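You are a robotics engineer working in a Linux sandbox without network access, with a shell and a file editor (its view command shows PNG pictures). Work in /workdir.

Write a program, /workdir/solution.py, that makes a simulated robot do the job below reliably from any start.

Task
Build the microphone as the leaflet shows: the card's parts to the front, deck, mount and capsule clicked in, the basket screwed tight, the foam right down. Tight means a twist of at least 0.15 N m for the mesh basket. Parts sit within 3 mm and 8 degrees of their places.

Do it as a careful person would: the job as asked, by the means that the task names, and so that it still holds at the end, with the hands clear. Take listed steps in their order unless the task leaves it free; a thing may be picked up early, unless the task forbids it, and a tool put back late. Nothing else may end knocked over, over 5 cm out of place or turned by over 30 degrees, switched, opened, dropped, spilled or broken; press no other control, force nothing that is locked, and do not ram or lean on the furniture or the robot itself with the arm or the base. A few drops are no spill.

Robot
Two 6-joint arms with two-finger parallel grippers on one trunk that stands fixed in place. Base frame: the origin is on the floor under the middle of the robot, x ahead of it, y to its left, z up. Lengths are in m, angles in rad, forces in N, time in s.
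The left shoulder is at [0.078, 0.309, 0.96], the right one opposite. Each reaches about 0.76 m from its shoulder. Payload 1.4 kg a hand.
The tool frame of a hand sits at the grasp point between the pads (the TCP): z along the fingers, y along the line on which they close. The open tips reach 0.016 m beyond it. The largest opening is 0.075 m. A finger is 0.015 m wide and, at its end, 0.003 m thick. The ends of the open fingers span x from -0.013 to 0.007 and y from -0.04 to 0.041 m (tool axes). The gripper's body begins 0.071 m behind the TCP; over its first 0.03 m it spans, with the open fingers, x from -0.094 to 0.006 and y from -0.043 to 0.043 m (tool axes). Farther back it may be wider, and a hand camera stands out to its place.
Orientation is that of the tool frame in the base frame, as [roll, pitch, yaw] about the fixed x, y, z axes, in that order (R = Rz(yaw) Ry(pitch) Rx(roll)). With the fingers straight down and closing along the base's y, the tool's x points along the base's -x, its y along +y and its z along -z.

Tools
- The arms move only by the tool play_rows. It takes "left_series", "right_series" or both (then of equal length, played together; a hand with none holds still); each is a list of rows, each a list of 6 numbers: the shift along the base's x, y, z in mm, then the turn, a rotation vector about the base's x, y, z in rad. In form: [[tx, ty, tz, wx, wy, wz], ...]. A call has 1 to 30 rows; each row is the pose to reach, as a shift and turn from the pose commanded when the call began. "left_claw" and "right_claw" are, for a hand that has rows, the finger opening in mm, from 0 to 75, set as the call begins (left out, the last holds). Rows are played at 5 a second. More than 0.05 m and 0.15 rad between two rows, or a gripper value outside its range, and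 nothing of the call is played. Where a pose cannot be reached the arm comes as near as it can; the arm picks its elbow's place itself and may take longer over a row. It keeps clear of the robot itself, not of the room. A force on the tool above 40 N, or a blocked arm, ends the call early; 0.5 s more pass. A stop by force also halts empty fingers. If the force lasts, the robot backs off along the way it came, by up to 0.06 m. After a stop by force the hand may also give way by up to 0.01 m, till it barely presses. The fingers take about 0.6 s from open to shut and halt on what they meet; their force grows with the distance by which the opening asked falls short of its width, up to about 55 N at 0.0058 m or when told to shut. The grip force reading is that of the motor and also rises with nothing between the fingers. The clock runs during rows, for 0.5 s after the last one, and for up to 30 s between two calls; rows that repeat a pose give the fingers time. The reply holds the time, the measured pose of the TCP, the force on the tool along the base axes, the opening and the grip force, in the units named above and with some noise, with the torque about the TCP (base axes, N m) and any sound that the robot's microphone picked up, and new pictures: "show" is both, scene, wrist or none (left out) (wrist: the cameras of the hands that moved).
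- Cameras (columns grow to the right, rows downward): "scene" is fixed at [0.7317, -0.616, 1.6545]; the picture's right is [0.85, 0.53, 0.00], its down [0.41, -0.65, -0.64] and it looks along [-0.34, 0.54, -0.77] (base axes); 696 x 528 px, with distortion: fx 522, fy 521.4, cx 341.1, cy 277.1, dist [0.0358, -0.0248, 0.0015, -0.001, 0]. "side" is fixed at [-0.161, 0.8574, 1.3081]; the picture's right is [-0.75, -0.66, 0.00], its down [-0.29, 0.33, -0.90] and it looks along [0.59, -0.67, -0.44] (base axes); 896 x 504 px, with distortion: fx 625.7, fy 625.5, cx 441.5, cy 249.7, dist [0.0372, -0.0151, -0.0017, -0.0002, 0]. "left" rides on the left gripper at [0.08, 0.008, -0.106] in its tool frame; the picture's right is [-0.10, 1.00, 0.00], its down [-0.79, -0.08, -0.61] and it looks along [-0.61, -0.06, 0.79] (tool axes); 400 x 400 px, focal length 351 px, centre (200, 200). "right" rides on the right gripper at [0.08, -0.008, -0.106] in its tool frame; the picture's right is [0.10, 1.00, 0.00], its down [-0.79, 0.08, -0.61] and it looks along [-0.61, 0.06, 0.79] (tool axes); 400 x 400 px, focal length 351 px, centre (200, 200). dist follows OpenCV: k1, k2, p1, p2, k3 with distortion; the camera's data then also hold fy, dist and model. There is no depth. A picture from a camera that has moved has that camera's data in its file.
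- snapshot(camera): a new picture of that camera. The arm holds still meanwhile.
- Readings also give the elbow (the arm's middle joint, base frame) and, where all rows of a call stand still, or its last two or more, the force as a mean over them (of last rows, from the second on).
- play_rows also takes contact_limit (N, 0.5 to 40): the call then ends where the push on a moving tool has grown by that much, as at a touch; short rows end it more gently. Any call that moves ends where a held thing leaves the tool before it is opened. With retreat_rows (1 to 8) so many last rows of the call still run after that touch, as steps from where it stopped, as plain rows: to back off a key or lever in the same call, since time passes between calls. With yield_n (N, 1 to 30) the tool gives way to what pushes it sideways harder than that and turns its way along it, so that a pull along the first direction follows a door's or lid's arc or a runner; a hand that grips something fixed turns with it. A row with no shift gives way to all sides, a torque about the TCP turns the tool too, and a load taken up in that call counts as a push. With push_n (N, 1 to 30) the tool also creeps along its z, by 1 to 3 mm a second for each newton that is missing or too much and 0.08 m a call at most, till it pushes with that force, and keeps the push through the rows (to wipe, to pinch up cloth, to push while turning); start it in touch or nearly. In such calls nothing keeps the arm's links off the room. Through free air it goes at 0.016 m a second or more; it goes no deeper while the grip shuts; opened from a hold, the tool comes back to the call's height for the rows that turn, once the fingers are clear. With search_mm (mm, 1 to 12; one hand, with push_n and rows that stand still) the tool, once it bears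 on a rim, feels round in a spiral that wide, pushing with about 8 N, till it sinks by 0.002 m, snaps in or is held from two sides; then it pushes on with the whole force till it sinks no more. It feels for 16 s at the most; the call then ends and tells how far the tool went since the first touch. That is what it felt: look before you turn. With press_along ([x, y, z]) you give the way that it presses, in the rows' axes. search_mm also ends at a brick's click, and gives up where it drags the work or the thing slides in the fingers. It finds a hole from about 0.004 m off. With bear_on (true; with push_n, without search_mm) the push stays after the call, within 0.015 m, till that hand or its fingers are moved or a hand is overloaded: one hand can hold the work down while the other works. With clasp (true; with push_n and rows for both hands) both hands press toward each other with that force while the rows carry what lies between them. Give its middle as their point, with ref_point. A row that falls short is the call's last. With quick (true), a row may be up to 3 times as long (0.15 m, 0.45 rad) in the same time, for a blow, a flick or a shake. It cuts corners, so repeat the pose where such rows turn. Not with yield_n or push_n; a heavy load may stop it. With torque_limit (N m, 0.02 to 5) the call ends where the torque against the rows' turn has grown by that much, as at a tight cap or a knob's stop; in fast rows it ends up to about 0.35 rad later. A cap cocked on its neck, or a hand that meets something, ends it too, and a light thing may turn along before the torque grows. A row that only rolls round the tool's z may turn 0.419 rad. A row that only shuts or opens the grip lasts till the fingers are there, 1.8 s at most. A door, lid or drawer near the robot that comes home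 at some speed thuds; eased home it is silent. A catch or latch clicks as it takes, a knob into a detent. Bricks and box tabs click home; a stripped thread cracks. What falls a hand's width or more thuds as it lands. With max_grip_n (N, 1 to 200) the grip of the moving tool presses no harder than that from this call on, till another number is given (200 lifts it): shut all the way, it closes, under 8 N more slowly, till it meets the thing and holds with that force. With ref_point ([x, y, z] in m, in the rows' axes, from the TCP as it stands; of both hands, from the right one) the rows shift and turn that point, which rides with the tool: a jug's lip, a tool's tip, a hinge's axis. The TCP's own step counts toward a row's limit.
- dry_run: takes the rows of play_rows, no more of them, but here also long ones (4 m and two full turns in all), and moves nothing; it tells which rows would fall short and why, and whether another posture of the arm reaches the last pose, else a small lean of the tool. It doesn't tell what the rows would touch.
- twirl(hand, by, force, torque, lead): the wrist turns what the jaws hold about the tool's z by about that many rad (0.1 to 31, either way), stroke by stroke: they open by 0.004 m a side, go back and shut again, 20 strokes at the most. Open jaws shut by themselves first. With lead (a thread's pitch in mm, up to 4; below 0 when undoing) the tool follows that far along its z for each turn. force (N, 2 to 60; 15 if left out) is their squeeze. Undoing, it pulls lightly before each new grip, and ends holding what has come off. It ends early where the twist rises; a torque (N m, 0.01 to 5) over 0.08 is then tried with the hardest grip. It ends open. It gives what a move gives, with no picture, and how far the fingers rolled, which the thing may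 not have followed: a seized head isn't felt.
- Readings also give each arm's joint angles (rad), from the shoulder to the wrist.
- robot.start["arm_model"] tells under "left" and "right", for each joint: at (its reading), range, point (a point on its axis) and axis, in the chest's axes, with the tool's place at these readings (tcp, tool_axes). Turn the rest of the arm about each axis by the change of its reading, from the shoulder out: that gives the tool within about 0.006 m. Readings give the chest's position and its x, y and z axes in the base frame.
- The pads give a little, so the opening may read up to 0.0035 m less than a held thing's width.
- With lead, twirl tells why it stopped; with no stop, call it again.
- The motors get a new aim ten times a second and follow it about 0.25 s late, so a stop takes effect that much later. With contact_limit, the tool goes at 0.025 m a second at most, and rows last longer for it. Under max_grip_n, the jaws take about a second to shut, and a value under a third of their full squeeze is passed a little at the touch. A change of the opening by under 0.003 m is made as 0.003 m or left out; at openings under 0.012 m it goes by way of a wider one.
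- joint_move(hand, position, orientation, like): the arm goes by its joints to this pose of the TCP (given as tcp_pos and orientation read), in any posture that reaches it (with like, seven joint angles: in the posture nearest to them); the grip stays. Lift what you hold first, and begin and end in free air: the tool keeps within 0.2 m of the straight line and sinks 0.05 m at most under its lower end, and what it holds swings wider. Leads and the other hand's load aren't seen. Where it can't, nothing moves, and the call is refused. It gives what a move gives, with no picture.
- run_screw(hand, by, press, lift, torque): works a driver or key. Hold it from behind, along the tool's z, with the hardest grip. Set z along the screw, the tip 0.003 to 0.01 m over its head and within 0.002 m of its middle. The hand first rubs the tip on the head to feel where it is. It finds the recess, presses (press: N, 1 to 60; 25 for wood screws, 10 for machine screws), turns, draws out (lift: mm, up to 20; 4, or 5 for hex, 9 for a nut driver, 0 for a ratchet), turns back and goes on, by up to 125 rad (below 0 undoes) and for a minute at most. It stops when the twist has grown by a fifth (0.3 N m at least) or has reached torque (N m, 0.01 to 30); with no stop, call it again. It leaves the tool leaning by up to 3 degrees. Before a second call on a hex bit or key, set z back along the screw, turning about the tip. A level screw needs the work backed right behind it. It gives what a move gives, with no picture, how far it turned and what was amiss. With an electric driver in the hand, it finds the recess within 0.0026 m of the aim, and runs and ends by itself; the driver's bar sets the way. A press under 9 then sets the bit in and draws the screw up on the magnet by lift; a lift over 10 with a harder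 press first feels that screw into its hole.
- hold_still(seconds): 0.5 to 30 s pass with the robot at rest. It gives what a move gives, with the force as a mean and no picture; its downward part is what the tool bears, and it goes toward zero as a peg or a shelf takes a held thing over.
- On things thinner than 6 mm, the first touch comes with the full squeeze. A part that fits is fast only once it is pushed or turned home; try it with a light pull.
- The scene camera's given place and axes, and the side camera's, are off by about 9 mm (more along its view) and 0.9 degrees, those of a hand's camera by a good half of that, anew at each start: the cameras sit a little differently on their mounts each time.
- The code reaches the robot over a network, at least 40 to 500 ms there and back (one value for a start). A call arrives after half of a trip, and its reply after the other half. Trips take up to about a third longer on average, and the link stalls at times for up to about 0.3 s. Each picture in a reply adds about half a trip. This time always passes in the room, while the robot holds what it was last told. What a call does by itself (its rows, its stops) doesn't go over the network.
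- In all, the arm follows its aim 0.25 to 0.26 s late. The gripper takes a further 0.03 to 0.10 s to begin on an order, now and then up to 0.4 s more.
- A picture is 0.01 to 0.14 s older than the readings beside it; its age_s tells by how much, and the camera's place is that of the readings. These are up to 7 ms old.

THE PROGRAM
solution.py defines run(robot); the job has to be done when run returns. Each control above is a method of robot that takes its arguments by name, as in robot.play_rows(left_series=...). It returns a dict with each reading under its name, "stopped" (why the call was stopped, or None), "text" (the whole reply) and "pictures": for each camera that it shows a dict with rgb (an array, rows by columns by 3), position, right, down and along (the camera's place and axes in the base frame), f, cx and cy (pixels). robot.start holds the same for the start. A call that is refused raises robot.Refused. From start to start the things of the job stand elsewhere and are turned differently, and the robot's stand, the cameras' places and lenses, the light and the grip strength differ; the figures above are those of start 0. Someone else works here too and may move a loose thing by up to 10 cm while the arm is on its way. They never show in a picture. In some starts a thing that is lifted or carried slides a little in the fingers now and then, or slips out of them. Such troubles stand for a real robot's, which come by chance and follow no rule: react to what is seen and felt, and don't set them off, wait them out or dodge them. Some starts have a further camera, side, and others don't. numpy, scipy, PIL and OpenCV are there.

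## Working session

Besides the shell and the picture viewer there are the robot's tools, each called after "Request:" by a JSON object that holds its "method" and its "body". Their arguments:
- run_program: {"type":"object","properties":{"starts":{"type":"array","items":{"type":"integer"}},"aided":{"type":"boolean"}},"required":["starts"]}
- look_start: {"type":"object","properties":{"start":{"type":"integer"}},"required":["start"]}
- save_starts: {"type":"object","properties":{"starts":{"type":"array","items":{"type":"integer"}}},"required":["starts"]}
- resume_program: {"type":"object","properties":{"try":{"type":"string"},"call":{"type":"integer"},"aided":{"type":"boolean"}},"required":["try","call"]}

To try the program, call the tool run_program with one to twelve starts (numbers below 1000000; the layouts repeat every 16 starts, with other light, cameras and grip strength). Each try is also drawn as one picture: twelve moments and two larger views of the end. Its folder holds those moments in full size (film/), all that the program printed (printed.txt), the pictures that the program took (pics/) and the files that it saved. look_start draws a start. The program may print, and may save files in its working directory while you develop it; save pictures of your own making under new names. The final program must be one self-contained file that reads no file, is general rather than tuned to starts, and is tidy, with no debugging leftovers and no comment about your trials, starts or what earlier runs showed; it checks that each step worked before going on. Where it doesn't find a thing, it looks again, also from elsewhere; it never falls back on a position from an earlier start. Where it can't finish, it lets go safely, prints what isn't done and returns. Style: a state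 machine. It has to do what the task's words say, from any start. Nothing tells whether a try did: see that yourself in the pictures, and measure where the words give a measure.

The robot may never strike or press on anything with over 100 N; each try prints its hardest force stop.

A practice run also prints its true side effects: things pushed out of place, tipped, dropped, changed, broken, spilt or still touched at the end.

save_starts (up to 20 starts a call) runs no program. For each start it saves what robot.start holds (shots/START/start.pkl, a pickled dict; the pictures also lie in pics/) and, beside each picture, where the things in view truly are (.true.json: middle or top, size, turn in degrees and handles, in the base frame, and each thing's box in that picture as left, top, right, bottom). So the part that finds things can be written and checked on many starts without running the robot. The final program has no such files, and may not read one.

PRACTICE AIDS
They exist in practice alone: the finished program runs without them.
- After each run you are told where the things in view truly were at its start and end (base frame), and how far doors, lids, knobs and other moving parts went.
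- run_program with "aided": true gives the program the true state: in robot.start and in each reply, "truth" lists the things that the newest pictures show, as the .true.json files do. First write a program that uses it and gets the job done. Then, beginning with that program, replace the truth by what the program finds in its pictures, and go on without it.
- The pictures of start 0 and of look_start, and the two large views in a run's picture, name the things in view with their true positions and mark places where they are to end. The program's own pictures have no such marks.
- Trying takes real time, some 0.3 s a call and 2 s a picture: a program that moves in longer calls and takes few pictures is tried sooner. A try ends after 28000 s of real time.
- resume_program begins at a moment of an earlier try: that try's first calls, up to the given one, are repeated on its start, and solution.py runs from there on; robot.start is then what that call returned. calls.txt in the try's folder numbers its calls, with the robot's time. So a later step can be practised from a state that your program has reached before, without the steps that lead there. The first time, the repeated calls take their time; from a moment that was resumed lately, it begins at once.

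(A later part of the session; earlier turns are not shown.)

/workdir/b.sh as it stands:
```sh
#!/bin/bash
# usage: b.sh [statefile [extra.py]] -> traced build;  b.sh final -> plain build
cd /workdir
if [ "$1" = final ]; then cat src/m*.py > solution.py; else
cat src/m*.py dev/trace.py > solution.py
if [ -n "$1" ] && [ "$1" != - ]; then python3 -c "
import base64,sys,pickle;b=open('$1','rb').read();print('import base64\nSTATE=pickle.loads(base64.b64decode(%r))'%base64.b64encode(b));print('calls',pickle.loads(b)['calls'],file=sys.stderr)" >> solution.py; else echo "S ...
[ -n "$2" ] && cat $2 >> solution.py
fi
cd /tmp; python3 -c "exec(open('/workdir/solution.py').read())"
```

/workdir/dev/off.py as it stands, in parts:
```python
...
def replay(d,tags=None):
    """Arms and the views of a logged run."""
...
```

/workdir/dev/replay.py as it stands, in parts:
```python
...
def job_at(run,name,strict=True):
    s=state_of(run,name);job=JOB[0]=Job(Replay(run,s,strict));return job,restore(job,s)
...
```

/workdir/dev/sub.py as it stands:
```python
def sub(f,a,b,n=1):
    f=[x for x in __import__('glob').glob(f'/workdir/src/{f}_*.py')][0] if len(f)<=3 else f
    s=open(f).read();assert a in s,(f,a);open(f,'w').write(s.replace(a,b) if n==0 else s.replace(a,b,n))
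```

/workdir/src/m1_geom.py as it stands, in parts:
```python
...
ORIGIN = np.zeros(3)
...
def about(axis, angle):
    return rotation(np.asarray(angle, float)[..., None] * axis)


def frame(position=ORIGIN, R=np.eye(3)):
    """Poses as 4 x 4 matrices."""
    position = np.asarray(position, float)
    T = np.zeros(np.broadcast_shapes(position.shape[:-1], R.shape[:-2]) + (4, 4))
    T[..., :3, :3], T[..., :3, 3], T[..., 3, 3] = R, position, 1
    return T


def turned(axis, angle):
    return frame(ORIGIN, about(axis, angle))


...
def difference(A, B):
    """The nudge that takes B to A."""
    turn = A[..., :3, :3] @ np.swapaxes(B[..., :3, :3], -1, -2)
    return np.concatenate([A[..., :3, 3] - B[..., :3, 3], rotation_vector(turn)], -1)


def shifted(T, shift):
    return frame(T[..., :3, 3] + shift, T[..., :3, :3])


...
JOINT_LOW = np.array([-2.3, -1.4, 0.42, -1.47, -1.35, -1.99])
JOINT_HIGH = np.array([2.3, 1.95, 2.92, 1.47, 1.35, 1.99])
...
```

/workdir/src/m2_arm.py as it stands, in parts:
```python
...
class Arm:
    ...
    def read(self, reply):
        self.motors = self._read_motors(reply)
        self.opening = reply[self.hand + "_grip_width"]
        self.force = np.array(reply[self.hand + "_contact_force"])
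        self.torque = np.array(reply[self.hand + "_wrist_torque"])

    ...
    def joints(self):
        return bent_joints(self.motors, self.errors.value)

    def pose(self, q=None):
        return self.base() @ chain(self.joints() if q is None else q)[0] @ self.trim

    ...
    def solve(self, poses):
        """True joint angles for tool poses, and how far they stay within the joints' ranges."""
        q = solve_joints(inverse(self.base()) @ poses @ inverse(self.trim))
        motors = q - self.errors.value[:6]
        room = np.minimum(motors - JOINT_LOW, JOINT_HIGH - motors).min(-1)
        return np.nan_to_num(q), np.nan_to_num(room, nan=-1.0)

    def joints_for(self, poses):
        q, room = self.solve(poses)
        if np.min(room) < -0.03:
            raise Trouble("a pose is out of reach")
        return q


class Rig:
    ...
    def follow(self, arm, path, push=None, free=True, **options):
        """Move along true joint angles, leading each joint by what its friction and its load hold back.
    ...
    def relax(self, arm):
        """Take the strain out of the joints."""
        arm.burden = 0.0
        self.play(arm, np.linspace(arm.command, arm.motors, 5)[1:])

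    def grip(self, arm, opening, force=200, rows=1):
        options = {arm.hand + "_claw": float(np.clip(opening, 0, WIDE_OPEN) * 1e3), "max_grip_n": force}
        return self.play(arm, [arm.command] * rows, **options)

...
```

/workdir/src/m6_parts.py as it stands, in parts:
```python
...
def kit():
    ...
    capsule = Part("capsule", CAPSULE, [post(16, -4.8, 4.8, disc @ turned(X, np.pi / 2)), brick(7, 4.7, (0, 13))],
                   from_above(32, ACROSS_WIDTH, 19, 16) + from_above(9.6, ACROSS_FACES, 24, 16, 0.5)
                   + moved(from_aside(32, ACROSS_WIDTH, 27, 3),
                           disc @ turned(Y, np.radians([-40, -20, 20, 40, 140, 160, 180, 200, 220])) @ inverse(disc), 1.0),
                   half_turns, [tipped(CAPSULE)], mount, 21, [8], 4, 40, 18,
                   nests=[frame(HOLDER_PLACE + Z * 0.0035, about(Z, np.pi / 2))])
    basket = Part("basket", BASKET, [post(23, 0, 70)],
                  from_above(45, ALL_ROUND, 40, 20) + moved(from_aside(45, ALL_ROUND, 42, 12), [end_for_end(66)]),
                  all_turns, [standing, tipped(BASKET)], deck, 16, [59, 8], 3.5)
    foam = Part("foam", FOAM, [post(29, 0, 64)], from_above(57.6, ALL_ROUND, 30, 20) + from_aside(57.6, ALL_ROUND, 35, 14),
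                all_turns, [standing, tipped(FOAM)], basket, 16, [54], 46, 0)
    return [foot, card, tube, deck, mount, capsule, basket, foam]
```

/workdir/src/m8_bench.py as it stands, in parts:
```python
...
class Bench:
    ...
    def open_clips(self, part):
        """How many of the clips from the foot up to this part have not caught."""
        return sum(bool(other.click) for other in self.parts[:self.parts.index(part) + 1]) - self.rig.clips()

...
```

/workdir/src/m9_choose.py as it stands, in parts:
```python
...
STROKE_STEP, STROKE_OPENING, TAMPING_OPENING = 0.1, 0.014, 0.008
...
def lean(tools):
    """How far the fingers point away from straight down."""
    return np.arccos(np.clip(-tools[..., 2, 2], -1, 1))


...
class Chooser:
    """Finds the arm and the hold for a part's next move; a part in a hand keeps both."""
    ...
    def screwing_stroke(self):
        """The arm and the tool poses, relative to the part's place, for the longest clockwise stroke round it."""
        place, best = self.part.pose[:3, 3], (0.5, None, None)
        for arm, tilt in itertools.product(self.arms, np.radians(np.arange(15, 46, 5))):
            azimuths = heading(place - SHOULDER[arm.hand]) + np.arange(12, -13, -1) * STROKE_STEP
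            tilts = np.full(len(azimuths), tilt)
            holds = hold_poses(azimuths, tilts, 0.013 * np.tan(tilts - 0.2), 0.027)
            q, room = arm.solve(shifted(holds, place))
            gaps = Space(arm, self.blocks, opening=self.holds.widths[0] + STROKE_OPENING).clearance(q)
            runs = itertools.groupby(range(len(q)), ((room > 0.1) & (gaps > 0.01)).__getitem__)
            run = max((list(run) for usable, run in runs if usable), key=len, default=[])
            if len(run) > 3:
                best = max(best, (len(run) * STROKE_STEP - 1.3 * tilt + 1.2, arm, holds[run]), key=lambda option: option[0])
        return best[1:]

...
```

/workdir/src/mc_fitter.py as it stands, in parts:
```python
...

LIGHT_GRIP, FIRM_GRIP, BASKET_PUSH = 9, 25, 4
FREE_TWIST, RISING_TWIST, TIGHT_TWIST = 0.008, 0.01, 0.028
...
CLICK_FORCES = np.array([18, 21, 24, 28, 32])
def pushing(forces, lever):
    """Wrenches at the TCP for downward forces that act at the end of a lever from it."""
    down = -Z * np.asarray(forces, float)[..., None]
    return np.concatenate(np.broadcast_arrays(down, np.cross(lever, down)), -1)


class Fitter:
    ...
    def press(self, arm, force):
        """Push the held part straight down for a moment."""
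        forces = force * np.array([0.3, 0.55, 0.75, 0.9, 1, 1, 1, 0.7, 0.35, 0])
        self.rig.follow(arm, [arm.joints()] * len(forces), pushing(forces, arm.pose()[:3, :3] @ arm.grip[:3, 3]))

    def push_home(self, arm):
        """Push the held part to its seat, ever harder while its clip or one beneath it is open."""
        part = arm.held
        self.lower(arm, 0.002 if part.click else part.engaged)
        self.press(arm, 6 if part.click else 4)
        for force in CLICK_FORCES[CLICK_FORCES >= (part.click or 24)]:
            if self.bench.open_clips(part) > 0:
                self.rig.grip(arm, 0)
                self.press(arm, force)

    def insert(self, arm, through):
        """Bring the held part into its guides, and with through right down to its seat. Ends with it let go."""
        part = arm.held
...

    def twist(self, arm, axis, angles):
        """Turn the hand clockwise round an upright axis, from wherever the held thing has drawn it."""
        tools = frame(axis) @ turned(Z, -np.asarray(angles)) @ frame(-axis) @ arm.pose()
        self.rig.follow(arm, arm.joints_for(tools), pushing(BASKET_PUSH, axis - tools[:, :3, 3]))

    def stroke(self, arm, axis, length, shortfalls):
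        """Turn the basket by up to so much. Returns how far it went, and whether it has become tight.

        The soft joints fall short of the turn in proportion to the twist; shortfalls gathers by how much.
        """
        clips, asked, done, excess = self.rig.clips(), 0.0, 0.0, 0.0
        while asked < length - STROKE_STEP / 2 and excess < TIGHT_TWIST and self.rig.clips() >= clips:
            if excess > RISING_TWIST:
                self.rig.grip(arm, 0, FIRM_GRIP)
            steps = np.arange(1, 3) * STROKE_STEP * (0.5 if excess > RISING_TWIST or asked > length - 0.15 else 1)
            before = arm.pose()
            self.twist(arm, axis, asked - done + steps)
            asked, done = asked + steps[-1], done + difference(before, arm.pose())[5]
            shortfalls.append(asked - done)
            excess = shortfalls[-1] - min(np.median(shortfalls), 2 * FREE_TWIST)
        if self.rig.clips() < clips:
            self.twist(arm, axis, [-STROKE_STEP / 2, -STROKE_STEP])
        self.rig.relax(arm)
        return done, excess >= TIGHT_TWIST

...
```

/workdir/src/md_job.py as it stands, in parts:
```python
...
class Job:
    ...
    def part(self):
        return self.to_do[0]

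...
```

```bash
cd /workdir && cat > /tmp/ed4.py <<'EOF'
exec(open('dev/sub.py').read())
sub('mc','''    def twist(self, arm, axis, angles):
        """Turn the hand clockwise round an upright axis, from wherever the held thing has drawn it."""
        tools = frame(axis) @ turned(Z, -np.asarray(angles)) @ frame(-axis) @ arm.pose()
        self.rig.follow''','''    def twist(self, arm, axis, first, last):
        """Turn the hand slowly clockwise round an upright axis, from wherever the held thing has drawn it."""
        def turn(angles):
            return frame(axis) @ turned(Z, -angles) @ frame(-axis) @ arm.pose()

        rows = 3 + int(np.abs(arm.joints_for(turn(last)) - arm.joints())[:5].max() / 0.025)
        tools = turn(np.linspace(first, last, rows + 1)[1:])
        self.rig.follow''')
sub('mc','''            steps = np.arange(1, 3) * STROKE_STEP * (0.5 if excess > RISING_TWIST or asked > length - 0.15 else 1)
            before = arm.pose()
            self.twist(arm, axis, asked - done + steps)
            asked, done = asked + steps[-1], done + difference(before, arm.pose())[5]
''','''            before, step = arm.pose(), STROKE_STEP * (1 if excess > RISING_TWIST or asked > length - 0.15 else 2)
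            self.twist(arm, axis, asked - done, asked - done + step)
            asked, done = asked + step, done + difference(before, arm.pose())[5]
''')
sub('mc','self.twist(arm, axis, [-STROKE_STEP / 2, -STROKE_STEP])','self.twist(arm, axis, 0, -STROKE_STEP / 2)')
sub('mc','LIGHT_GRIP, FIRM_GRIP, BASKET_PUSH = 9, 25, 4','LIGHT_GRIP, FIRM_GRIP, BASKET_PUSH = 14, 25, 8')
sub('m6','deck, 16, [59, 8], 3.5)','deck, 16, [59, 8], 3.5, 14)')
sub('m9','''            runs = itertools.groupby(range(len(q)), ((room > 0.1) & (gaps > 0.01)).__getitem__)''','''            calm = np.abs(np.gradient(q[:, 1:4], axis=0)).max(1) < 0.65 * STROKE_STEP
            runs = itertools.groupby(range(len(q)), (calm & (room > 0.18) & (gaps > 0.01)).__getitem__)''')
sub('mc','''        for force in CLICK_FORCES[CLICK_FORCES >= (part.click or 24)]:
            if self.bench.open_clips(part) > 0:
                self.rig.grip(arm, 0)
                self.press(arm, force)
''','''        for force in CLICK_FORCES[CLICK_FORCES >= (part.click or 24)]:
            if self.bench.open_clips(part) > 0:
                self.rig.grip(arm, 0, max(part.squeeze, 2 * force))
                self.press(arm, force)
            if force > 24:
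                self.wiggle(arm)
''')
sub('mc','''    def push_home(self, arm):''','''    def wiggle(self, arm):
        """Work the held part from side to side in its seat, so that a clip that is out of line can catch."""
        tool, lever = arm.pose(), arm.pose()[:3, :3] @ arm.grip[:3, 3]
        for way in about(Z, np.radians([0, 180, 60, 240, 120, 300])) @ X:
            if self.bench.open_clips(arm.held) > 0:
                path = np.linspace(arm.joints(), arm.joints_for(shifted(tool, way * 0.002)), 5)[1:]
                self.rig.follow(arm, path, pushing(3, lever) + np.r_[2.5 * way, ORIGIN])
        self.rig.relax(arm)

    def push_home(self, arm):''')
EOF
python3 /tmp/ed4.py && ./b.sh runs/025_start11/c0432_tighten.state; python3 -c "
import sys;sys.argv=['x']
exec(open('dev/replay.py').read())
job,st=job_at('025_start11','0432');arm,h=Chooser(job.bench,job.part).screwing_stroke();q=arm.solve(shifted(h,job.part.pose[:3,3]))[0]
print(arm.hand,len(h),np.degrees(lean(h[0])));np.set_printoptions(precision=2);print(q[::3]);print(JOINT_LOW,JOINT_HIGH)"
```

```text
right 19 25.000000000000004
[[ 0.57  0.76  0.92  1.22 -0.36 -0.92]
 [ 0.59  0.68  1.06  1.06 -0.27 -0.6 ]
 [ 0.61  0.63  1.14  0.97 -0.15 -0.3 ]
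 [ 0.63  0.62  1.17  0.94 -0.01 -0.01]
 [ 0.65  0.63  1.14  0.96  0.12  0.29]
 [ 0.67  0.67  1.07  1.06  0.24  0.59]
 [ 0.69  0.75  0.93  1.21  0.34  0.9 ]]
[-2.3  -1.4   0.42 -1.47 -1.35 -1.99] [2.3  1.95 2.92 1.47 1.35 1.99]calls 432
```

Request:
{"method": "resume_program", "body": {"try": "025_start11", "call": 432, "aided": true}}

```text
start 11: the program ran to its end; ended at 1575 s after 211 calls; force stops 0; side effects: none; picture: runs/029_start11/film.png
truly, at the start (base frame, m): microphone foot middle [0.502, 0.03, 0.833], turned 75.0 degrees; circuit card middle [0.399, 0.077, 0.774], turned 40.0 degrees; body tube middle [0.556, 0.185, 0.809], turned -117.0 degrees; foam hood middle [0.485, -0.305, 0.792], turned -172.0 degrees; capsule deck middle [0.482, 0.263, 0.78], turned 173.0 degrees; capsule mount middle [0.415, 0.265, 0.783], turned -90.0 degrees; microphone capsule middle [0.415, -0.085, 0.794], turned -90.0 degrees; mesh basket middle [0.505, -0.09, 0.804], turned -90.0 degrees; microphone kit board middle [0.46, 0.045, 0.779], turned -90.0 degrees; cassette deck rewind button middle [0.645, 0.135, 0.826], slid to -0.0 (shut 0.0, open 0.002); cassette deck play button middle [0.645, 0.095, 0.826], slid to -0.0 (shut 0.0, open 0.002); cassette deck power switch middle [0.659, 0.21, 0.835], turned to 0.0 degrees (shut 0.0, open 50.0); cassette deck forward button middle [0.645, 0.055, 0.826], slid to -0.0 (shut 0.0, open 0.002); disc writer verify button middle [0.63, -0.353, 0.802], slid to -0.0 (shut 0.0, open 0.002); drum sampler erase button middle [0.635, -0.525, 0.807], slid to -0.0 (shut 0.0, open 0.002); cassette deck stop button middle [0.645, 0.015, 0.826], slid to -0.0 (shut 0.0, open 0.002)
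truly, at the end (base frame, m): microphone foot middle [0.452, -0.012, 0.833], turned 89.0 degrees; body tube middle [0.452, -0.012, 0.857], turned -177.0 degrees; foam hood middle [0.451, -0.012, 0.955], turned 171.0 degrees; capsule deck middle [0.452, -0.012, 0.902], turned 92.0 degrees; mesh basket middle [0.452, -0.012, 0.942], turned -40.0 degrees; microphone leaflet middle [0.446, 0.608, 0.893], turned -90.0 degrees; cable tester test button middle [0.642, 0.395, 0.807], slid to -0.0 (shut 0.0, open 0.002); disc writer verify button middle [0.63, -0.353, 0.802], slid to -0.0 (shut 0.0, open 0.002)
truly, parts that move: cassette deck rewind button slides from 0 (shut) to 2 (open) mm: -0 at the start, -0 to -0 on the way, -0 at the end; cassette deck play button slides from 0 (shut) to 2 (open) mm: -0 at the start, -0 to -0 on the way, -0 at the end; cassette deck power switch turns from 0 (shut) to 50 (open) degrees: 0 at the start, 0 to 0 on the way, 0 at the end; cassette deck forward button slides from 0 (shut) to 2 (open) mm: -0 at the start, -0 to -0 on the way, -0 at the end; disc writer verify button slides from 0 (shut) to 2 (open) mm: -0 at the start, -0 to -0 on the way, -0 at the end; drum sampler erase button slides from 0 (shut) to 2 (open) mm: -0 at the start, -0 to -0 on the way, -0 at the end; cassette deck stop button slides from 0 (shut) to 2 (open) mm: -0 at the start, -0 to -0 on the way, -0 at the end; cassette deck dub button slides from 0 (shut) to 2 (open) mm: -0 at the start, -0 to -0 on the way, -0 at the end
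The microphone is built.
```

```bash
cd /workdir && cat runs/029_start11/trace.txt | cut -c1-200 | head -60
```

```text
432 TIGHTEN basket t1054
435   ex T basket 96/83/208 0/0/0 0/0/0 65/31/17 71/86/41 0/0/0 0/0/0 d[-0.1 -0.6 -0.9 -0.6  2.1 -0.3] off[-0.7  1.2  3. ][1.5 0.4 0. ] TRUE xy[-1.  0.] z141 yaw-128 tilt0
451     stroke 1.8 False 8 8 6 11 3 2 -1 1 4 4
467     stroke 1.8 False 4 4 4 1 1 2 2 4 6 2
480     stroke 1.8 False 2 4 5 6 7 7 7 2 1 3
496     stroke 1.8 False 3 3 6 8 4 5 4 7 4 2
510     stroke 1.8 False 2 6 4 1 4 6 7 5 7 5
523     stroke 1.8 False 5 3 5 6 3 3 5 4 3 6
536     stroke 1.8 False 6 5 4 3 6 3 1 3 -0 5
550     stroke 1.8 False 5 2 3 5 3 1 1 1 1 7
564     stroke 1.8 False 7 4 5 -1 7 2 7 6 1 3
578     stroke 1.8 False 3 2 4 6 7 4 3 8 4 4
593     stroke 1.1 True 4 6 17 21 26 46
596 CHECK basket t1457
599   ex T basket 95/73/178 94/93/16 0/0/0 99/88/88 89/84/76 0/0/0 0/0/0 d[ 0.   0.2 -2.2  0.6 -1.3  0.4] off[-0.2  0.7  0.8][ 0.2 -0.1 -0. ] TRUE xy[0. 0.] z138 yaw-129 tilt0
599 NEXT_PART basket t1464
599 CHOOSE foam t1464
599   move right cost1.3 w58 lean30 through=True goal=None
599 TAKE foam t1464
601   ex  foam 50/92/186 d[ 0.5 -2.7 -0.2  0.1  0.1  0.5] 
612 STOP stopped in row 1 (right hand): the held thing left the tool; the commanded pose is now the measured one
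613   taken w54.2/57.6 dev[-0.1  0.2  0.3]
614 INSERT foam t1497
618   ex  foam 62/75/336 85/90/74 0/0/0 94/86/111 84/82/63 0/0/0 0/0/0 92/75/153 d[-1.3  0.6  1.3 -0.4  0.1 -0.1] off[ 1.1  4.  62.8][ 0.7 -0.2 -0. ] TRUE xy[-4.  1.] z215 yaw83 tilt5
625   ex  foam 61/73/332 85/91/78 0/0/0 95/83/106 85/78/61 0/0/0 0/0/0 92/76/149 d[-0.2  0.8  0.2 -0.6 -0.   0.5] off[ 0.7  0.4 56.9][ 0.  -0.8 -0. ] TRUE xy[-1.  0.] z210 yaw84 tilt4
627   ex  foam 59/74/325 84/91/76 0/0/0 94/83/100 87/77/60 0/0/0 0/0/0 91/75/156 d[ 0.  -0.2 -0.1  0.4  0.   0.3] off[-1.  -0.3 57.1][-0.4 -0.2  0. ] TRUE xy[-1. -1.] z210 yaw84 tilt3
632   ex  foam 59/74/331 87/91/78 0/0/0 92/83/104 88/74/59 0/0/0 0/0/0 93/76/160 d[-0.   0.1  0.1  0.3 -0.1  0.4] off[ 0.   1.1 56.8][-0.3 -0.5  0. ] TRUE xy[-1.  0.] z210 yaw84 tilt4
634   ex  foam 58/74/341 81/92/81 0/0/0 93/83/103 85/74/60 0/0/0 0/0/0 94/75/154 d[-0.1 -0.1 -0.1  0.3 -0.2  0.6] off[-0.3 -0.  58.5][-0.9 -0.5  0. ] TRUE xy[-1.  0.] z211 yaw85 tilt3
635     sink 48 h47.1
635     lower 46 h47.1
638 CHECK foam t1552
642   ex T foam 86/82/181 0/0/0 0/0/0 97/84/67 89/77/76 0/0/0 0/0/0 98/73/40 d[ -0.9  -0.2 -47.5   0.4   0.4   2.5] off[-0.5  0.5 -0.2][ 0.6 -0.1 -0. ] TRUE xy[-1.  0.] z154 yaw82 tilt0
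642 NEXT_PART foam t1565
642 FINISH  t1565
```

```bash
cd /workdir && ls && wc -l src/*.py && cat b.sh
```

```text
b.sh
cache
dev
pics
runs
shots
solution.py
src
src_ctx6
start0
trace.txt
v
   174 src/m1_geom.py
   214 src/m2_arm.py
   189 src/m3_plan.py
   147 src/m4_shapes.py
   348 src/m5_vision.py
   162 src/m6_parts.py
   277 src/m7_find.py
   208 src/m8_bench.py
   231 src/m9_choose.py
   192 src/ma_hands.py
   148 src/mb_scout.py
   231 src/mc_fitter.py
   164 src/md_job.py
  2685 total
#!/bin/bash
# usage: b.sh [statefile [extra.py]] -> traced build;  b.sh final -> plain build
cd /workdir
if [ "$1" = final ]; then cat src/m*.py > solution.py; else
cat src/m*.py dev/trace.py > solution.py
if [ -n "$1" ] && [ "$1" != - ]; then python3 -c "
import base64,sys,pickle;b=open('$1','rb').read();print('import base64\nSTATE=pickle.loads(base64.b64decode(%r))'%base64.b64encode(b));print('calls',pickle.loads(b)['calls'],file=sys.stderr)" >> solution.py; else echo "STATE=None" >> solution.py; fi
[ -n "$2" ] && cat $2 >> solution.py
fi
cd /tmp; python3 -c "exec(open('/workdir/solution.py').read())"
```

```bash
cd /workdir && cat src/md*.py
```

```text
# ----------------------------------------------------------------------------- the job

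MOST_TROUBLES, MOST_MOVES, MOST_PUSHES = 6, 10, 4
SEATED = 0.0022


class State(enum.Enum):
    SURVEY = "survey"
    LOCATE = "locate"
    CHOOSE = "choose"
    TAKE = "take"
    SET_DOWN = "set_down"
    INSERT = "insert"
    CHECK = "check"
    PUSH_HOME = "push_home"
    TIGHTEN = "tighten"
    NEXT_PART = "next_part"
    RECOVER = "recover"
    FINISH = "finish"
    GIVE_UP = "give_up"


class Job:
    """The state machine. Each state is a method that does one step, checks it and returns the next state."""

    def __init__(self, robot):
        self.robot, self.rig = robot, Rig(robot)
        self.bench = Bench(self.rig)
        self.hands = Hands(self.bench)
        self.scout, self.fitter = Scout(self.hands), Fitter(self.hands)
        self.to_do = list(self.bench.parts)
        self.site = self.move = None
        self.counts = collections.Counter()

    @property
    def part(self):
        return self.to_do[0]

    def run(self, state=State.SURVEY):
        while state:
            try:
                state = getattr(self, state.value)()
            except (Trouble, self.robot.Refused) as trouble:
                print(f"{state.value}: {trouble}")
                state = self.after(state, trouble)
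        print("Not done: " + ", ".join(part.name for part in self.to_do) if self.to_do else "The microphone is built.")

    def after(self, state, trouble):
        """The state that deals with a trouble."""
        if isinstance(trouble, Lost):
            self.bench.lose(trouble.part)
        self.counts["troubles"] += 1
        if state in (State.FINISH, State.GIVE_UP):
            return state if self.counts["troubles"] < MOST_TROUBLES + 3 else None
        return State.RECOVER if self.counts["troubles"] <= MOST_TROUBLES else State.GIVE_UP

    def survey(self):
        for arm in self.rig.arms.values():
            self.rig.synchronise(arm)
        self.bench.lost = self.scout.survey()
        return State.LOCATE

    def locate(self):
        for part in list(self.bench.lost):
            self.scout.locate(part)
            self.bench.lost.remove(part)
        return State.CHOOSE

    def choose(self):
        part, bench = self.part, self.bench
        if not bench.holder(part):
            if part.is_guided():
                return State.CHECK
            if part.shape is MOUNT and abs(part.pose[2, 2]) < 0.7:
                self.scout.tell_ends(part)
        self.counts["moves"] += 1
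        chooser = Chooser(bench, part)
        if part is bench.foot:
            self.site = chooser.building_site() if self.site is None else self.site
            self.move = chooser.toward(self.site) if self.counts["moves"] < 6 else None
        else:
            self.move = chooser.next_move() if self.counts["moves"] <= MOST_MOVES else None
        if not self.move and chooser.holder:
            self.move = chooser.putting_down()
        if self.move:
            return State.TAKE
        if part is bench.foot and not chooser.holder:
            return State.NEXT_PART
        raise Trouble(f"no hand has a way to move the {part.name}")

    def take(self):
        arm = self.move.arm
        if arm.held:
            arm.grip = arm.grip @ inverse(self.move.turn)
        else:
            self.hands.take(self.part, self.move)
            self.hands.lift(arm)
        return State.INSERT if self.move.goal is None else State.SET_DOWN

    def set_down(self):
        self.hands.put(self.move.arm, self.move.goal)
        return State.CHOOSE

    def insert(self):
        self.fitter.insert(self.move.arm, self.move.through)
        return State.CHECK

    def check(self):
        part = self.part
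        self.fitter.measure(part, self.scout.face(part))
        if part not in self.bench.built:
            self.bench.built.append(part)
        if self.bench.open_clips(part) > 0:
            return State.PUSH_HOME
        if part.shape is BASKET and not self.counts["tight"]:
            return State.TIGHTEN if part.rise() < part.engaged + SEATED else State.PUSH_HOME
        return State.NEXT_PART if part.rise() < SEATED else State.PUSH_HOME

    def push_home(self):
        part = self.part
        self.counts["pushes"] += 1
        if self.counts["pushes"] > MOST_PUSHES:
            return State.GIVE_UP
        move = Chooser(self.bench, part).straight_home(part.turns[:1]) if part.squeeze else None
        if move:
            self.hands.take(part, move)
            self.fitter.push_home(move.arm)
            self.hands.let_go(move.arm)
        else:
            self.fitter.tamp(part)
        return State.CHECK

    def tighten(self):
        self.counts["tight"] = self.fitter.tighten(self.part)
        if not self.counts["tight"] and self.bench.open_clips(self.part) <= 0:
            raise Trouble("the basket does not get tight")
        return State.CHECK

    def next_part(self):
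        self.to_do.pop(0)
        self.counts.clear()
        return State.CHOOSE if self.to_do else State.FINISH

    def recover(self):
        for arm in self.rig.arms.values():
            self.hands.come_clear(arm)
        return State.SURVEY if self.bench.foot.pose is None else State.LOCATE

    def finish(self):
        for arm in self.rig.arms.values():
            self.hands.park(arm)

    def give_up(self):
        for arm in self.rig.arms.values():
            self.hands.come_clear(arm)
            if arm.held:
                self.hands.lay_down(arm)
        return State.FINISH


def run(robot):
    Job(robot).run()
```

```bash
cd /workdir && cat src/mc*.py
```

```text
# ----------------------------------------------------------------------------- fitting parts

LIGHT_GRIP, FIRM_GRIP, BASKET_PUSH = 14, 25, 8
FREE_TWIST, RISING_TWIST, TIGHT_TWIST = 0.008, 0.01, 0.028
LONGEST_SCREWING = 32
CLICK_FORCES = np.array([18, 21, 24, 28, 32])


def pushing(forces, lever):
    """Wrenches at the TCP for downward forces that act at the end of a lever from it."""
    down = -Z * np.asarray(forces, float)[..., None]
    return np.concatenate(np.broadcast_arrays(down, np.cross(lever, down)), -1)


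class Fitter:
    """Puts parts into the microphone with one hand, while the other hand's camera watches."""

    def __init__(self, hands):
        self.hands, self.bench, self.rig = hands, hands.bench, hands.rig

    @staticmethod
    def height(arm):
        """How far the held part is above its home."""
        return (inverse(arm.held.home()) @ arm.pose() @ arm.grip)[2, 3]

    @staticmethod
    def tool_for(arm, rise):
        """The tool's pose that has the held part so far above its home."""
        return arm.held.home() @ frame(Z * rise) @ inverse(arm.grip)

    @staticmethod
    def pitched(arm, q, rise):
        """Joint angles from which the held part is higher by the shoulder's pitch alone."""
        return q + np.multiply.outer(rise / jacobian(q, arm.grip[:3, 3])[2, 1], np.eye(6)[1])

    def look(self, arm, stages=FROM_NEAR):
        """Measure the held part against the microphone with both cameras."""
        self.hands.check_grip(arm)
        arms, part, stack = [arm, self.rig.other(arm)], arm.held, self.bench.beneath(arm.held)
        grip = arm.grip
        seen = self.bench.examine(arms, [part, *stack], stages=stages)
        if np.average([seen[p].quality for p in stack], weights=[seen[p].points + 1 for p in stack]) < GOOD_MATCH:
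            raise Lost(self.bench.foot)
        if seen[part].quality < 0.6:
            if not self.hands.find_in_hand(arm, arms):
                raise Trouble(f"the {part.name} does not show in the hand")
            self.bench.examine(arms, [part, *stack], stages=FROM_NEAR)
        slide = difference(arm.grip, grip)
        if norm(slide[:3]) > 0.008 or norm(slide[3:]) > 0.15:
            raise Trouble(f"the {part.name} has slid in the fingers")

    def hover(self, arm, low):
        """Bring the held part over the microphone, and the other hand to watch it go down so low."""
        part = arm.held
        hover, lowest = self.tool_for(arm, part.mouths[0] + HOVER), self.tool_for(arm, low)
        self.hands.reach(arm, hover)
        mouth = transform(part.home(), Z * part.mouths[0])
        self.hands.watch(arm, mouth, [hover, lowest, backed_off(lowest, 0.04), shifted(lowest, -Z * 0.04)],
                         mouth - transform(hover, arm.camera_seat()[:3, 3]))
        self.look(arm, FROM_AFAR)

    def align(self, arm, mouth):
        """Bring the held part to where the shoulder's pitch alone takes it into a mouth at that height."""
        def above(rise):
            return arm.pose(self.pitched(arm, arm.joints_for(self.tool_for(arm, mouth)), rise))

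        self.rig.glide(arm, above(0.005), 0.004)
        for _ in range(4):
            self.rig.settle(arm, above(0.004), arm.grip[:3, 3], 0.0004, upright=0.25)
            self.look(arm)
            miss = difference(above(self.height(arm) - mouth) @ arm.grip, arm.pose() @ arm.grip)
            if norm(miss[:2]) < 0.0007 and norm(miss[3:]) < 0.035:
                return
        if norm(miss[:2]) > 0.003 or norm(miss[3:]) > 0.1:
            raise Trouble(f"the {arm.held.name} does not come into line")

    def sink(self, arm, rise):
        """Lower the held part to a height without moving it aside."""
        drop = rise - self.height(arm)
        steps = np.linspace(0, drop, 3 + int(abs(drop) / 0.002))[1:]
        self.rig.follow(arm, self.pitched(arm, arm.joints(), steps), free=False)

    def enter(self, arm, mouth):
        """Try to get the held part into a mouth at that height."""
        for _ in range(4):
            self.align(arm, mouth)
            self.sink(arm, mouth - 0.006)
            for force in (0, 3, 6):
                if force:
                    self.press(arm, force)
                if self.height(arm) < mouth - 0.0022 - 0.0001 * force:
                    return True
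            self.rig.relax(arm)
            self.sink(arm, mouth + 0.004)
        return False

    def lower(self, arm, rise):
        """Slide the held part down its guides to a height, or until it stops."""
        while (left := self.height(arm) - rise) > 0.002:
            self.rig.glide(arm, self.tool_for(arm, rise + max(left - 0.012, 0)), 0.004, free=False)
            if self.height(arm) - rise > left - 0.001:
                return

    def press(self, arm, force):
        """Push the held part straight down for a moment."""
        forces = force * np.array([0.3, 0.55, 0.75, 0.9, 1, 1, 1, 0.7, 0.35, 0])
        self.rig.follow(arm, [arm.joints()] * len(forces), pushing(forces, arm.pose()[:3, :3] @ arm.grip[:3, 3]))

    def wiggle(self, arm):
        """Work the held part from side to side in its seat, so that a clip that is out of line can catch."""
        tool, lever = arm.pose(), arm.pose()[:3, :3] @ arm.grip[:3, 3]
        for way in about(Z, np.radians([0, 180, 60, 240, 120, 300])) @ X:
            if self.bench.open_clips(arm.held) > 0:
                path = np.linspace(arm.joints(), arm.joints_for(shifted(tool, way * 0.002)), 5)[1:]
                self.rig.follow(arm, path, pushing(3, lever) + np.r_[2.5 * way, ORIGIN])
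        self.rig.relax(arm)

    def push_home(self, arm):
        """Push the held part to its seat, ever harder while its clip or one beneath it is open."""
        part = arm.held
        self.lower(arm, 0.002 if part.click else part.engaged)
        self.press(arm, 6 if part.click else 4)
        for force in CLICK_FORCES[CLICK_FORCES >= (part.click or 24)]:
            if self.bench.open_clips(part) > 0:
                self.rig.grip(arm, 0, max(part.squeeze, 2 * force))
                self.press(arm, force)
            if force > 24:
                self.wiggle(arm)

    def insert(self, arm, through):
        """Bring the held part into its guides, and with through right down to its seat. Ends with it let go."""
        part = arm.held
        low = 0.0 if through else part.engaged
        self.hover(arm, low)
        if not self.enter(arm, part.mouths[0]):
            raise Trouble(f"the {part.name} does not go in")
        for mouth in part.mouths[1:]:
            self.lower(arm, mouth + 0.006)
            if not self.enter(arm, mouth):
                self.sink(arm, mouth - 0.002)
        if through and part.squeeze:
            self.push_home(arm)
        else:
            self.lower(arm, part.engaged)
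            if part.squeeze:
                self.press(arm, 3)
        self.hands.let_go(arm)

    def measure(self, part, arm):
        """See how far down its guides a part has gone."""
        seen = self.bench.examine([arm], [part, *self.bench.beneath(part)], {part: SEATING}, FROM_AFAR, part.way_home())
        if seen[part].quality < GOOD_MATCH or not part.is_guided():
            raise Lost(part)
        part.pose = part.likest(part.pose, part.home())

    def tamp(self, part):
        """Press a part down by its top, with the fingertips."""
        arm, tool = Chooser(self.bench, part).tamping()
        self.hands.get_ready(arm, TAMPING_OPENING)
        self.hands.reach(arm, shifted(tool, Z * 0.03))
        self.rig.glide(arm, shifted(tool, Z * 0.004))
        self.rig.settle(arm, shifted(tool, Z * 0.003), Z * FINGER_TIP, 0.001)
        force = 2
        while force < 11 and (drop := tool[2, 3] - arm.pose()[2, 3]) < part.rise() + 0.003:
            push = pushing(force, tool[:3, :3] @ [TIP_HALF, 0, FINGER_TIP])
            self.rig.follow(arm, [arm.joints_for(shifted(tool, -Z * (drop + 0.002)))], push)
            force += 2 * (tool[2, 3] - arm.pose()[2, 3] < drop + 0.002)
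        self.rig.relax(arm)
        self.rig.glide(arm, shifted(tool, Z * 0.02))

    def twist(self, arm, axis, first, last):
        """Turn the hand slowly clockwise round an upright axis, from wherever the held thing has drawn it."""
        def turn(angles):
            return frame(axis) @ turned(Z, -angles) @ frame(-axis) @ arm.pose()

        rows = 3 + int(np.abs(arm.joints_for(turn(last)) - arm.joints())[:5].max() / 0.025)
        tools = turn(np.linspace(first, last, rows + 1)[1:])
        self.rig.follow(arm, arm.joints_for(tools), pushing(BASKET_PUSH, axis - tools[:, :3, 3]))

    def stroke(self, arm, axis, length, shortfalls):
        """Turn the basket by up to so much. Returns how far it went, and whether it has become tight.

        The soft joints fall short of the turn in proportion to the twist; shortfalls gathers by how much.
        """
        clips, asked, done, excess = self.rig.clips(), 0.0, 0.0, 0.0
        while asked < length - STROKE_STEP / 2 and excess < TIGHT_TWIST and self.rig.clips() >= clips:
            if excess > RISING_TWIST:
                self.rig.grip(arm, 0, FIRM_GRIP)
            before, step = arm.pose(), STROKE_STEP * (1 if excess > RISING_TWIST or asked > length - 0.15 else 2)
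            self.twist(arm, axis, asked - done, asked - done + step)
            asked, done = asked + step, done + difference(before, arm.pose())[5]
            shortfalls.append(asked - done)
            excess = shortfalls[-1] - min(np.median(shortfalls), 2 * FREE_TWIST)
        if self.rig.clips() < clips:
            self.twist(arm, axis, 0, -STROKE_STEP / 2)
        self.rig.relax(arm)
        return done, excess >= TIGHT_TWIST

    def tighten(self, basket):
        """Screw the basket down, stroke by stroke. Returns whether the twist shows it to be tight."""
        arm, holds = Chooser(self.bench, basket).screwing_stroke()
        if arm is None:
            raise Trouble("no hand can turn the basket")
        width, middle = basket.holds.widths[0], len(holds) // 2
        self.hands.get_ready(arm, width + LOOKING_OPENING)
        self.hands.reach(arm, backed_off(shifted(holds[middle], basket.pose[:3, 3]), STANDOFF))
        self.measure(basket, arm)
        axis = basket.pose[:3, 3]
        tools = shifted(holds, axis)
        self.rig.glide(arm, tools[middle])
        shortfalls, turn, tight = [FREE_TWIST] * 3, 0.0, False
        while turn < LONGEST_SCREWING and not tight and self.bench.open_clips(basket) <= 0:
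            self.rig.follow(arm, self.back_along(arm, tools, 0))
            self.rig.settle(arm, tools[0], tolerance=0.0007, tries=3)
            self.rig.grip(arm, 0, LIGHT_GRIP)
            if abs(arm.opening - width) > 0.005:
                raise Trouble("the fingers missed the basket")
            angle, tight = self.stroke(arm, axis, (len(tools) - 1) * STROKE_STEP, shortfalls)
            turn += angle
            self.rig.grip(arm, width + STROKE_OPENING)
        self.rig.follow(arm, self.back_along(arm, tools, middle))
        self.hands.withdraw(arm)
        return tight

    @staticmethod
    def back_along(arm, tools, goal):
        """The joint path along a stroke from where the arm is to the pose with that number."""
        path = arm.joints_for(tools)
        return path[np.linspace(k := travel(arm.joints(), path).argmin(), goal, abs(k - goal) + 1).round().astype(int)]
```

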